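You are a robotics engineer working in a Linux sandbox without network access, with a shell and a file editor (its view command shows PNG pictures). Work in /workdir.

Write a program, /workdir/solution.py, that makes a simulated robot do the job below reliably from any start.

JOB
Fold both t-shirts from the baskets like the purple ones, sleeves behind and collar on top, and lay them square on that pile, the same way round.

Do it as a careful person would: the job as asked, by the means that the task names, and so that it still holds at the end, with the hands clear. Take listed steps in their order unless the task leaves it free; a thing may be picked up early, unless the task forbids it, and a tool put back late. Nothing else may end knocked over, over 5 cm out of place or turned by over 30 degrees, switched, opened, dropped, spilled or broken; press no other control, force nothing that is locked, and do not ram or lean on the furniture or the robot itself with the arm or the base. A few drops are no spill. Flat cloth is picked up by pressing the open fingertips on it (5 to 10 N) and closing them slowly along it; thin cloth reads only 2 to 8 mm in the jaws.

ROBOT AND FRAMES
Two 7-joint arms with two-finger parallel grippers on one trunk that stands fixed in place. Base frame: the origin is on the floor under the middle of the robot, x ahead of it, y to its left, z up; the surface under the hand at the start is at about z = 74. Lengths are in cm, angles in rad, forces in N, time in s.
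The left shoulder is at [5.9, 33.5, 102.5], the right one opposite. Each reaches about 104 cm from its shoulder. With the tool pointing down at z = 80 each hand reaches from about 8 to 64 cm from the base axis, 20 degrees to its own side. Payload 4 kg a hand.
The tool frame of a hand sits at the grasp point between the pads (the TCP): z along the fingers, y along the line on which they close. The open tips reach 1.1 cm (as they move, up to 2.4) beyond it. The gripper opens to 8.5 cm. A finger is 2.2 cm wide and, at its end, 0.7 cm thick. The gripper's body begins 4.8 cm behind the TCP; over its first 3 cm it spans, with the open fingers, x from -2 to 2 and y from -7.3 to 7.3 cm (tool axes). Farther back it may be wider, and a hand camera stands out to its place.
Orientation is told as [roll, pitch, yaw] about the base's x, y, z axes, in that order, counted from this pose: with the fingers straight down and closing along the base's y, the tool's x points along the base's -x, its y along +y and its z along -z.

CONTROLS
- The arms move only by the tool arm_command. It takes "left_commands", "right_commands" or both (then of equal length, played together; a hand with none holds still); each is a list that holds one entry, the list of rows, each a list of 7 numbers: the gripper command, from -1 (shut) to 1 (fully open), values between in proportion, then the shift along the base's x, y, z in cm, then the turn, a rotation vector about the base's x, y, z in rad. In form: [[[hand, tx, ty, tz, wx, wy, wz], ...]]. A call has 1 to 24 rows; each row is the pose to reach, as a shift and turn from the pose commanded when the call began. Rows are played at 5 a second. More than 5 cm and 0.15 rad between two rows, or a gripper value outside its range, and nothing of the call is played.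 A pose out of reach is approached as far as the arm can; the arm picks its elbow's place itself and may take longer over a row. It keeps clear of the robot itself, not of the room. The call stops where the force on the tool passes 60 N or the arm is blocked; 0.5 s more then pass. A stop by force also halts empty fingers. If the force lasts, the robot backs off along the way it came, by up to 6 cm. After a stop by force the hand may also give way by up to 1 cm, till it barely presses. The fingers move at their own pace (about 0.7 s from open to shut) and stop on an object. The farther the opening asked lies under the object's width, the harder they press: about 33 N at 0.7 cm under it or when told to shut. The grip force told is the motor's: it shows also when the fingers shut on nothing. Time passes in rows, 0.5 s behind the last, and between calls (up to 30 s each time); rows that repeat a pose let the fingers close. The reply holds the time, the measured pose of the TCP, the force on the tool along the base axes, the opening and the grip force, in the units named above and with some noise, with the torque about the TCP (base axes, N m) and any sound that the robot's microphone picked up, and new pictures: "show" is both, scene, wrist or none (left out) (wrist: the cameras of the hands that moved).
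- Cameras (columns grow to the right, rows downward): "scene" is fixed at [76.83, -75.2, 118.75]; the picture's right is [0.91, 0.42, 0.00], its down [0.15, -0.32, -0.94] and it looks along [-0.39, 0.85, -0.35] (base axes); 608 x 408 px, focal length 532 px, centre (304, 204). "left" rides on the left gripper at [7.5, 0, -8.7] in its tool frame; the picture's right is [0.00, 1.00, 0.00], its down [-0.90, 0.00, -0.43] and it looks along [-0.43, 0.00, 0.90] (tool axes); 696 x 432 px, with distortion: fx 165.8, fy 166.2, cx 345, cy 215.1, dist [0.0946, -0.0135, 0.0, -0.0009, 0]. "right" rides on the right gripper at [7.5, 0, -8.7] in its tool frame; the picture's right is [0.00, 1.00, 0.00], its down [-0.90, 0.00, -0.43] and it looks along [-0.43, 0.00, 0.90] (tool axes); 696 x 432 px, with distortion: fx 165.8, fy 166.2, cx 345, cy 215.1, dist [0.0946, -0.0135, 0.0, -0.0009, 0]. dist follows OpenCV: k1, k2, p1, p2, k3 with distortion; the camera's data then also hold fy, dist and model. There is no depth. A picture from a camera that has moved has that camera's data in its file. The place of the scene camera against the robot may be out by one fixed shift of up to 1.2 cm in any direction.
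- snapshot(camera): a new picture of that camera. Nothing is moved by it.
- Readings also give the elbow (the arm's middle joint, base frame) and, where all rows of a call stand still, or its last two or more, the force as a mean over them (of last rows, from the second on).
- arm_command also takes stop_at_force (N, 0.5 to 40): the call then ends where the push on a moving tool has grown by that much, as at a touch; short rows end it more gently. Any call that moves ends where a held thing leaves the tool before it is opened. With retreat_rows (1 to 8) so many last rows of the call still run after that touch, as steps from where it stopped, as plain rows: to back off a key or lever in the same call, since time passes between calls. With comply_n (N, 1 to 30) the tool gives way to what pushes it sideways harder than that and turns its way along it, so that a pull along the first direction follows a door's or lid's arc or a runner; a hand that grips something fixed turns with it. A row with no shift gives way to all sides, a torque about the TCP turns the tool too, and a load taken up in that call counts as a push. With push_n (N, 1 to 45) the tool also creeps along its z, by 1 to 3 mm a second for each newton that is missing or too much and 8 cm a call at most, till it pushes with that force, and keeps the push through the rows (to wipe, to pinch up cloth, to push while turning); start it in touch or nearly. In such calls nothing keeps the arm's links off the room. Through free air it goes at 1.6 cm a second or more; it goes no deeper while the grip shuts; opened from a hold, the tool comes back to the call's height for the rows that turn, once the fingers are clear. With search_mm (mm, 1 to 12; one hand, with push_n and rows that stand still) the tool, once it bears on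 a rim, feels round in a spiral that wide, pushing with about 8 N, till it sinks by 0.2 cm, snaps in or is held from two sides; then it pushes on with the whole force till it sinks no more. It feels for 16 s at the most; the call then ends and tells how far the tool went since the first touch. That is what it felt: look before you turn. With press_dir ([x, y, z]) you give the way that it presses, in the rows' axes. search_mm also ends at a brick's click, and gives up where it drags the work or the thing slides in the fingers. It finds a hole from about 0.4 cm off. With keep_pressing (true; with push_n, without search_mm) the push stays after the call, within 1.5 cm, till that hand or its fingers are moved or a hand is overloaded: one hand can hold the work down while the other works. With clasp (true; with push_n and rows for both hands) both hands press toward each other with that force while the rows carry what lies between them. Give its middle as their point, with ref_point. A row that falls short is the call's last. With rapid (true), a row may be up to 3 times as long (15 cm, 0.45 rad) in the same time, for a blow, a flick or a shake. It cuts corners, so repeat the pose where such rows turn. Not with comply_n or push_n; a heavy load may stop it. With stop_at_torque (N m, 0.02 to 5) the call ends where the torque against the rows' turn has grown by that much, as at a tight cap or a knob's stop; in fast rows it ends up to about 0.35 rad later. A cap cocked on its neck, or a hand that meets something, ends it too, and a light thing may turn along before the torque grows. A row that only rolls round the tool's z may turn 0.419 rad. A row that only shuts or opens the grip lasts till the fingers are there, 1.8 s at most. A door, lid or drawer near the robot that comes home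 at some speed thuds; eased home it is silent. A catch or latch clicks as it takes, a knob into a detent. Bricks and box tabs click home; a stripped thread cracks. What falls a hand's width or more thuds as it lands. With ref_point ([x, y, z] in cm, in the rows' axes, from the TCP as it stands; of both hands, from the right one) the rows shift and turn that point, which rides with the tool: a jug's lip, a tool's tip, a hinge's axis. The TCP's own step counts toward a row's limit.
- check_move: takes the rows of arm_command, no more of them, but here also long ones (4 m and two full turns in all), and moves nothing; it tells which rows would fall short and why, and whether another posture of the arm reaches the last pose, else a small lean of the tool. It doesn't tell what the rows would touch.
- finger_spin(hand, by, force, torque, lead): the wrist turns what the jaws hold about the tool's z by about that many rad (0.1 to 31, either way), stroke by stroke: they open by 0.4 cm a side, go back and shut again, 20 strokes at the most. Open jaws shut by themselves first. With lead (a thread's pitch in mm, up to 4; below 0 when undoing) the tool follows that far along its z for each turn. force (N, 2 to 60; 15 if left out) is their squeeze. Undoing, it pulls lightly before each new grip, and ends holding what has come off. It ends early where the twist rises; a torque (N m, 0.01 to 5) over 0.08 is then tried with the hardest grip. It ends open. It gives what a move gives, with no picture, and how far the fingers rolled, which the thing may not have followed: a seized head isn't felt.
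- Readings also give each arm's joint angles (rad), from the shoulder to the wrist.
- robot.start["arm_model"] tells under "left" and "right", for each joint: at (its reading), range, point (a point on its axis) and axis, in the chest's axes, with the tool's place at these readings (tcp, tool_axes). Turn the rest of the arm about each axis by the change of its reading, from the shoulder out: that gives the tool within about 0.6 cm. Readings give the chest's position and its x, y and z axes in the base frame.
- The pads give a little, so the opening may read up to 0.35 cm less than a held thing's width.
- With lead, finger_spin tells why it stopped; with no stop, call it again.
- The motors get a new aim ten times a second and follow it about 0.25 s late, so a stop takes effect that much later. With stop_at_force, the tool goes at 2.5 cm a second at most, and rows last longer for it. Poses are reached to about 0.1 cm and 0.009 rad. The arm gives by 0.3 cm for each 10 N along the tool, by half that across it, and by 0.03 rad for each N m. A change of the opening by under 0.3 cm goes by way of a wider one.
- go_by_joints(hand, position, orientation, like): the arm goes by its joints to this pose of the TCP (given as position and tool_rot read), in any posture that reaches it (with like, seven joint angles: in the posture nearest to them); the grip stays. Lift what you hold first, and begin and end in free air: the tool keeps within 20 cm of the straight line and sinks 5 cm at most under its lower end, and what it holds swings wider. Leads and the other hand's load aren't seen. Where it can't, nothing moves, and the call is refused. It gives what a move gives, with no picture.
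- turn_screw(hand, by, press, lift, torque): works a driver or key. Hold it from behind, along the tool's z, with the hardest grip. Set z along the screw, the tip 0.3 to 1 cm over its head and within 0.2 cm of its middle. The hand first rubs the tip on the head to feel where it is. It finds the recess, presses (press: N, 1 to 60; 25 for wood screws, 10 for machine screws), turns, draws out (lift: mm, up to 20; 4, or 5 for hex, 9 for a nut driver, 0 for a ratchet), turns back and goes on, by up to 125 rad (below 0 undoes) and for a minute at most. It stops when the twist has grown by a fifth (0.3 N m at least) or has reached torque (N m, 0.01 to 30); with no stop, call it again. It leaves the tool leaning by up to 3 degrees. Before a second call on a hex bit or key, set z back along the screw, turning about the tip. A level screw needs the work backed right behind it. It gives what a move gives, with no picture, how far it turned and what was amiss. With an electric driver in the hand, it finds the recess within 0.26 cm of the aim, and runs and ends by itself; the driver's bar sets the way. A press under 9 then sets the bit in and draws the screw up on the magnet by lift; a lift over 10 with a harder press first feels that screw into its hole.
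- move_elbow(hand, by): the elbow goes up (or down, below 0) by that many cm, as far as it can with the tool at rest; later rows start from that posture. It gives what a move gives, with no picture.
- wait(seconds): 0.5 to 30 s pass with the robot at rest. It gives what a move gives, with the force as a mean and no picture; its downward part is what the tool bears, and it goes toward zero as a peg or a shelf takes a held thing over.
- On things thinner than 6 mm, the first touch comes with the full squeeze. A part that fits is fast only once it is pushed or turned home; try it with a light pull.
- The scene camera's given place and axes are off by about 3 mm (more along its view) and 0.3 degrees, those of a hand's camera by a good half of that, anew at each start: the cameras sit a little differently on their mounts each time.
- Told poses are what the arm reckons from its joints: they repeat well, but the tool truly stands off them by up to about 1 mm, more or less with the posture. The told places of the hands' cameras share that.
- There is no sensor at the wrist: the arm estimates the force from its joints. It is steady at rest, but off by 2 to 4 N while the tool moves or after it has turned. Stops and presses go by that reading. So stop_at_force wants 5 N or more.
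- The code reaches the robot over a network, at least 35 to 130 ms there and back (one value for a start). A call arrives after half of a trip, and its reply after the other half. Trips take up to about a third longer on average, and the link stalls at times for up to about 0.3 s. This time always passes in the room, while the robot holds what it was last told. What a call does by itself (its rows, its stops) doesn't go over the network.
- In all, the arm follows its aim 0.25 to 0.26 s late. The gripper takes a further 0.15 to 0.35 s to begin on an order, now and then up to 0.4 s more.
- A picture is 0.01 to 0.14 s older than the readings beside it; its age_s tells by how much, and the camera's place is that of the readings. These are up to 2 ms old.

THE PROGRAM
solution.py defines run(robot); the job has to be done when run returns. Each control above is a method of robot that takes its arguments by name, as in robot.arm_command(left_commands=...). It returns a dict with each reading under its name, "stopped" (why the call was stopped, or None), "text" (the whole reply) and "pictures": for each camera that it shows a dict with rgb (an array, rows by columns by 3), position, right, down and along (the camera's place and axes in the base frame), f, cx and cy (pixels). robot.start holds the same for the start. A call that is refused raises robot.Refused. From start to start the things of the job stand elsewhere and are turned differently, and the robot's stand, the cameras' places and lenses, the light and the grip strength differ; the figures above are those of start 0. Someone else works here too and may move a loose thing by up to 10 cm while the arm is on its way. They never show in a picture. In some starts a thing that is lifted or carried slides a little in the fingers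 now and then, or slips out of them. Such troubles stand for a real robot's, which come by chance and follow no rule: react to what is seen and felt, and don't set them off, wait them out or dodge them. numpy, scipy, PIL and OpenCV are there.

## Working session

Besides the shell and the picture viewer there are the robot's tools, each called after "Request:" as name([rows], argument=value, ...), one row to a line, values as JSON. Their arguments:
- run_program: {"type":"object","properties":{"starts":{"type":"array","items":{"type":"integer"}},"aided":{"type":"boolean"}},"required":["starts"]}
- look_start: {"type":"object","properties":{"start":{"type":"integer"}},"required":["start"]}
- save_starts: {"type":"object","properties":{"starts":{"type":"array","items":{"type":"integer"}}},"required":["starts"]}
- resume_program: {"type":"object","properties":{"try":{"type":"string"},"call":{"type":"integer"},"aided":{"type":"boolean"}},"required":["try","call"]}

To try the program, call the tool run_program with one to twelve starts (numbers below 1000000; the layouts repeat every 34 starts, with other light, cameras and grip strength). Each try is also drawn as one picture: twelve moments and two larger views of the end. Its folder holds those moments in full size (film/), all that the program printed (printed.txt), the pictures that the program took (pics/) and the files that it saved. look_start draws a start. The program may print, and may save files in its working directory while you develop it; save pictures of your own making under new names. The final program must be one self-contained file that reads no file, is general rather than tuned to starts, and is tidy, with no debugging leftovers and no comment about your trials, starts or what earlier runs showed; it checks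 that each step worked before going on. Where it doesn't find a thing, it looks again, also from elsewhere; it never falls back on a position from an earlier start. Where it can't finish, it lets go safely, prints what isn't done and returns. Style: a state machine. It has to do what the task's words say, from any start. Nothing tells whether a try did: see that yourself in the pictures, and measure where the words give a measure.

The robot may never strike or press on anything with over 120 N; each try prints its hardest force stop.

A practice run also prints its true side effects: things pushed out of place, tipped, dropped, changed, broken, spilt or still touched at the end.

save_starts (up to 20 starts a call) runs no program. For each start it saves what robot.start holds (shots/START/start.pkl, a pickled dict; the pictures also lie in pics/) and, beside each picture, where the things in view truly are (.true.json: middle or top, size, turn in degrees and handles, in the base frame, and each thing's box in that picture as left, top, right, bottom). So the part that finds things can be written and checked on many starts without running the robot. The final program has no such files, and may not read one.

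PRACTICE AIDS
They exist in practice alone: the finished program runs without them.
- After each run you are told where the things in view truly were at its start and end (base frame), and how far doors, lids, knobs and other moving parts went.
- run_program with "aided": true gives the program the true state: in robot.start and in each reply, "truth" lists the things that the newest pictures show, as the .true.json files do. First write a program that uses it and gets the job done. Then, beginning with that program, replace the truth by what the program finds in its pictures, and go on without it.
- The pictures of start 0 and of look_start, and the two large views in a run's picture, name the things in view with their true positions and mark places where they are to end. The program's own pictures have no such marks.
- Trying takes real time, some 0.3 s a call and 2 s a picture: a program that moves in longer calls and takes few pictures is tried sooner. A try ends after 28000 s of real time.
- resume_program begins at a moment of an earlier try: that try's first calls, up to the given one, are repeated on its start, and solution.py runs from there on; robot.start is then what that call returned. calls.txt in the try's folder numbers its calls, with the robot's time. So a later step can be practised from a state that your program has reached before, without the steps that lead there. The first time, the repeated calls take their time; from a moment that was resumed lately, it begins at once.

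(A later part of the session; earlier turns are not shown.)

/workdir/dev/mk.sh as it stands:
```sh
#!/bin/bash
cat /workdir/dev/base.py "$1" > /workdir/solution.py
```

View /workdir/view/a.jpg

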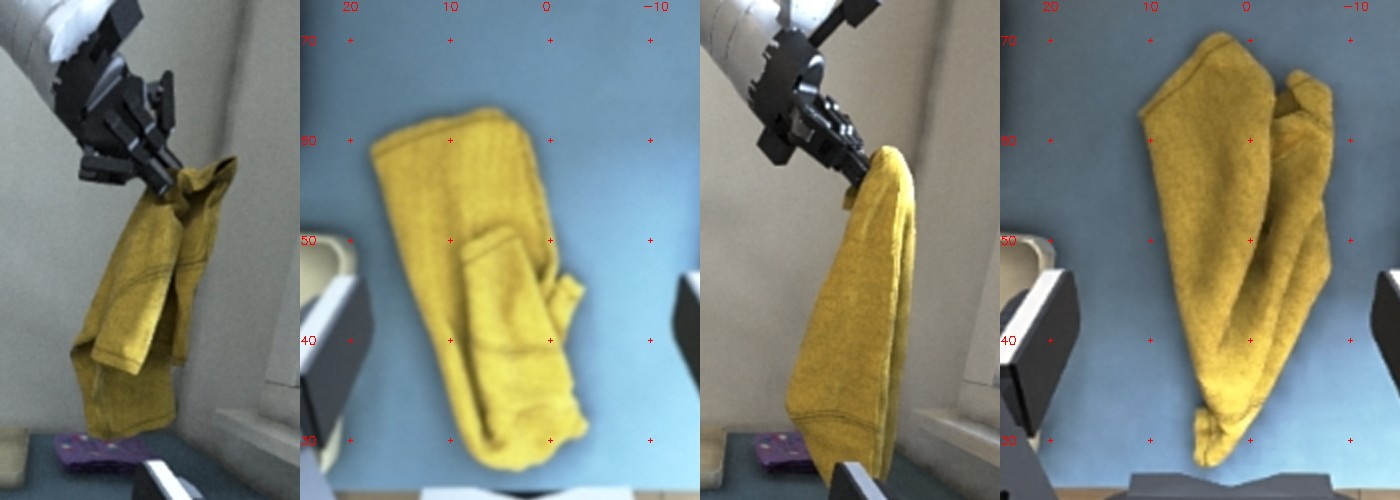

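```bash
cd /workdir; cat > dev/base.py <<'E'
import numpy as np, cv2, pickle, time, os
from scipy.spatial.transform import Rotation as Rot
R0=np.diag([1.,-1.,-1.])   # fingers down, camera on the far side
RT=np.diag([-1.,1.,-1.])
SH={'left':np.array([6,33.3,102.5]),'right':np.array([6,-33.3,102.5])}
def rv(v): return Rot.from_rotvec(np.asarray(v,float)).as_matrix()
def A(*v): return np.array(v,float)
def pose(p,tilt=0,azim=0,yaw=None,g=1.0):
    a=np.radians(azim); t=np.radians(tilt)
    return A(*p,t*np.cos(a),t*np.sin(a),np.radians(azim if yaw is None else yaw),g)
def Rof(q): return rv([q[4],-q[3],0])@rv([0,0,q[5]])@R0
def qof(p,rpy,ref,g):
    R=Rot.from_euler('xyz',rpy).as_matrix()@RT; z=R[:,2]; h=np.hypot(z[0],z[1]); t=np.arctan2(h,-z[2])
    tv=z[:2]/max(h,1e-9)*t; M=rv([tv[1],-tv[0],0]).T@R@R0.T; y=np.arctan2(M[1,0],M[0,0])
    return A(*p,*tv,ref+(y-ref+np.pi)%(2*np.pi)-np.pi,g)
def sh(q,dx=0,dy=0,dz=0,g=None,z=None):
    q=q.copy(); q[:3]+=(dx,dy,dz)
    if g is not None: q[6]=g
    if z is not None: q[2]=z
    return q
def gw(w): return w/4.25-1
def tipext(w): return 2.4-5.715*(1-np.sqrt(1-((w/2-0.5)/5.715)**2))
def reachpose(h,p,g=1.0,mint=0,yaw=None,R=68):
    """tip point p -> pose with least tilt"""
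    d=np.asarray(p)-SH[h]; az=np.arctan2(d[1],d[0])
    for t in np.arange(mint,100,2.0):
        tr=np.radians(t); z=A(np.sin(tr)*np.cos(az),np.sin(tr)*np.sin(az),-np.cos(tr))
        w=d-33.4*z; n=np.linalg.norm(w)
        if n>R: continue
        el=np.arctan2(w[2],np.hypot(w[0],w[1])); b=np.arccos(np.clip((n*n+31.4**2-42.1**2)/(2*n*31.4),-1,1))
        if (el-b)-(tr-np.pi/2)<1.85: break
    return pose(np.asarray(p)-2.4*z,t,np.degrees(az),yaw,g)
class Bot:
    who='yellow'; T=None
    def __init__(s,robot):
        s.r=robot; s.t0=time.time(); s.q={}; s.used=(); st=robot.start
        for h in ('left','right'):
            j=st[h+'_joint angles']; w=st[h+'_gripper_width']
            d=np.array(st[h+'_position'])-SH[h]
            s.q[h]=A(0,0,0,0,0,np.arctan2(d[1],d[0])+j[6],-1.0 if st[h+'_finger_force']>4 and w<2 else min(1,gw(w)))
        s.take(st); s.tr(st,False)
    def take(s,rep):
        s.last=rep
        for h in ('left','right'):
            if h+'_position' in rep: s.q[h]=qof(rep[h+'_position'],rep[h+'_tool_rot'],s.q[h][5],s.q[h][6])
        return rep
    def log(s,tag='',tr=False):
        r=s.last; o=f"[{tag}] t={r.get('time')} real={time.time()-s.t0:.0f} {(r.get('stopped') or '')[:70]}"
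        for h in s.used: o+=f" | {h[0]} {np.round(s.q[h][:3],1).tolist()} F{r[h+'_ft_force']} w{r[h+'_gripper_width']} g{r[h+'_finger_force']}"
        print(o); s.tr(r,tr)
    def tr(s,r,pr=True):
        for t in r.get('truth',[]) or []:
            if t['name']==s.who+' t-shirt':
                s.T=t
                if pr: print('    oc',t['own_corners'],'neck',t['neck'],'open',t['lies_open'],'top',t['top_z'])
    def move(s,left=None,right=None,step=4.5,turn=0.14,rows=0,show=None,**kw):
        paths={h:(v if isinstance(v,list) else [v]) for h,v in (('left',left),('right',right)) if v is not None}
        hs=list(paths); s.used=hs; todo=[{h:paths[h][k] for h in hs} for k in range(len(paths[hs[0]]))]
        for attempt in range(12):
            cur={h:s.q[h] for h in hs}; out=[]
            for k,nxt in enumerate(todo):
                n=max(1,rows)
                for h in hs:
                    d=nxt[h]-cur[h]
                    ang=sum(Rot.from_matrix(Rof(cur[h]+d*(i+1)/8)@Rof(cur[h]+d*i/8).T).magnitude() for i in range(8))
                    n=max(n,int(np.ceil(np.linalg.norm(d[:3])/step)),int(np.ceil(ang*1.03/turn)))
                out+=[(k,i==n,{h:cur[h]+(nxt[h]-cur[h])*i/n for h in hs}) for i in range(1,n+1)]
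                cur=nxt
            part=out[:24]; cmd={}
            for h in hs:
                R=Rof(s.q[h])
                cmd[h+'_commands']=[[[float(np.clip(r[h][6],-1,1))]+list(map(float,r[h][:3]-s.q[h][:3]))+list(map(float,Rot.from_matrix(Rof(r[h])@R.T).as_rotvec())) for _,_,r in part]]
            for h in hs: s.q[h]=part[-1][2][h].copy()
            if show and len(out)<=24: cmd['show']=show
            rep=s.take(s.r.arm_command(**cmd,**kw))
            err=max(np.linalg.norm(s.q[h][:3]-part[-1][2][h][:3]) for h in hs)
            if err>1.0 and 'push_n' not in kw and 'stop_at_force' not in kw:
                print('SHORT',round(err,1),rep['stopped'],[l[:200] for l in rep['text'].split('\n') if len(l)>70][:2])
            if rep['stopped'] or len(out)<=24: break
            todo=todo[part[-1][0]+part[-1][1]:]
        return rep
    def go(s,h,*wp,**kw): return s.move(**{h:list(wp)},**kw)
    def snap(s,c):
        rep=s.r.snapshot(camera=c); s.tr(rep)
        return rep['pictures'][c]
    def pinch(s,pts,w=4.0,mode='push',yaws={},z=74.0,mint=0,f=7,n=4):
        Q={h:reachpose(h,A(*p[:2],z),gw(w),mint,yaws.get(h)) for h,p in pts.items()}
        s.move(**{h:[sh(q,dz=10),sh(q,dz=1.2)] for h,q in Q.items()}); s.log('above')
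        if mode=='push':
            s.move(**{h:sh(s.q[h]) for h in Q},push_n=f,rows=2); s.log('press')
            s.move(**{h:[sh(s.q[h],g=-1)] for h in Q},push_n=f,rows=n); s.log('pinch')
        else:
            s.move(**{h:sh(q,dz=mode) for h,q in Q.items()},rows=2); s.log('press')
            s.move(**{h:[sh(q,dz=mode+0.2,g=-1)] for h,q in Q.items()},rows=n); s.log('pinch')
START=int(os.getcwd().split('start')[-1].split('_')[0]) if 'start' in os.getcwd() else -1
E
cat > dev/e4.py <<'E'
def run(robot):
    b=Bot(robot)
    k=START//34
    mode,w,n=[('push',4,2),(0.0,4,4),(0.3,4,4),('push',3,1),(0.0,3,2),(0.3,6,6),(-0.2,4,2),(0.0,2.2,2)][k]
    print(mode,w,n,np.degrees(b.q['left'][5]),np.degrees(b.q['right'][5]))
    b.move(left=pose((45,36,100),0,0,-45),right=pose((45,-25,105),0,0,30)); b.log('turn')
    b.pinch({'left':(31.0,44.2)},w,mode,{'left':-45},z=74.4,n=n)
    q=b.q['left']
    b.go('left',sh(q,z=100),pose((45,30,120),35,0,g=-1),pose((68,4,120),45,-25,g=-1),pose((68,4,110),35,-25,g=-1),pose((35,4,82),0,0,g=-1),pose((29,4,78),0,0,g=-1)); b.log('lay')
    q=b.q['left']
    b.go('left',sh(q,g=0),sh(q,dz=10,g=0),pose((48,4,105),25,0),show='wrist'); b.log('look',True)
    oc=np.array(b.T['own_corners'])[:,:2]; c=np.array(b.T['centre'][:2])
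    far,near=(oc[2],oc[3]) if oc[2,0]>oc[3,0] else (oc[3],oc[2])
    b.move(left=pose((30,14,100),0,0),right=pose((60,-12,100),0,0,30))
    b.pinch({'left':near,'right':far},w,mode,n=n)
    L,R=b.q['left'],b.q['right']
    b.move(left=[sh(L,dz=15),pose((48,20,116),25,-20,g=-1),pose((64,24,116),35,-20,g=-1)],right=[sh(R,dz=15),pose((62,-14,116),30,20,g=-1),pose((64,-18,116),35,20,g=-1)],show='both'); b.log('hang',True)
    b.move(left=[pose((66,24,108),35,-20,g=-1),pose((40,24,82),0,0,g=-1),pose((33,24,81),0,0,g=-1)],right=[pose((66,-18,108),35,20,g=-1),pose((40,-18,82),0,0,g=-1),pose((33,-18,81),0,0,g=-1)]); b.log('laid')
    b.move(left=[pose((38,16,78),0,0,g=-1)],right=[pose((38,-22,78),0,0,g=-1)]) if 0 else None
    L,R=b.q['left'],b.q['right']
    b.move(left=[sh(L,g=0),sh(L,dz=10,g=0),pose((48,4,105),25,0)],right=[sh(R,g=0),sh(R,dz=10,g=0),pose((40,-35,105),0,0)],show='both'); b.log('look',True)
E
sed -i 's/pose((40,24,82),0,0,g=-1),pose((33,24,81),0,0,g=-1)/pose((42,18,84),0,0,g=-1),pose((31,17.5,78),0,0,g=-1)/; s/pose((40,-18,82),0,0,g=-1),pose((33,-18,81),0,0,g=-1)/pose((42,-24,84),0,0,g=-1),pose((30,-24,78),0,0,g=-1)/' dev/e4.py
dev/mk.sh dev/e4.py
```

```text
(no output)
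```

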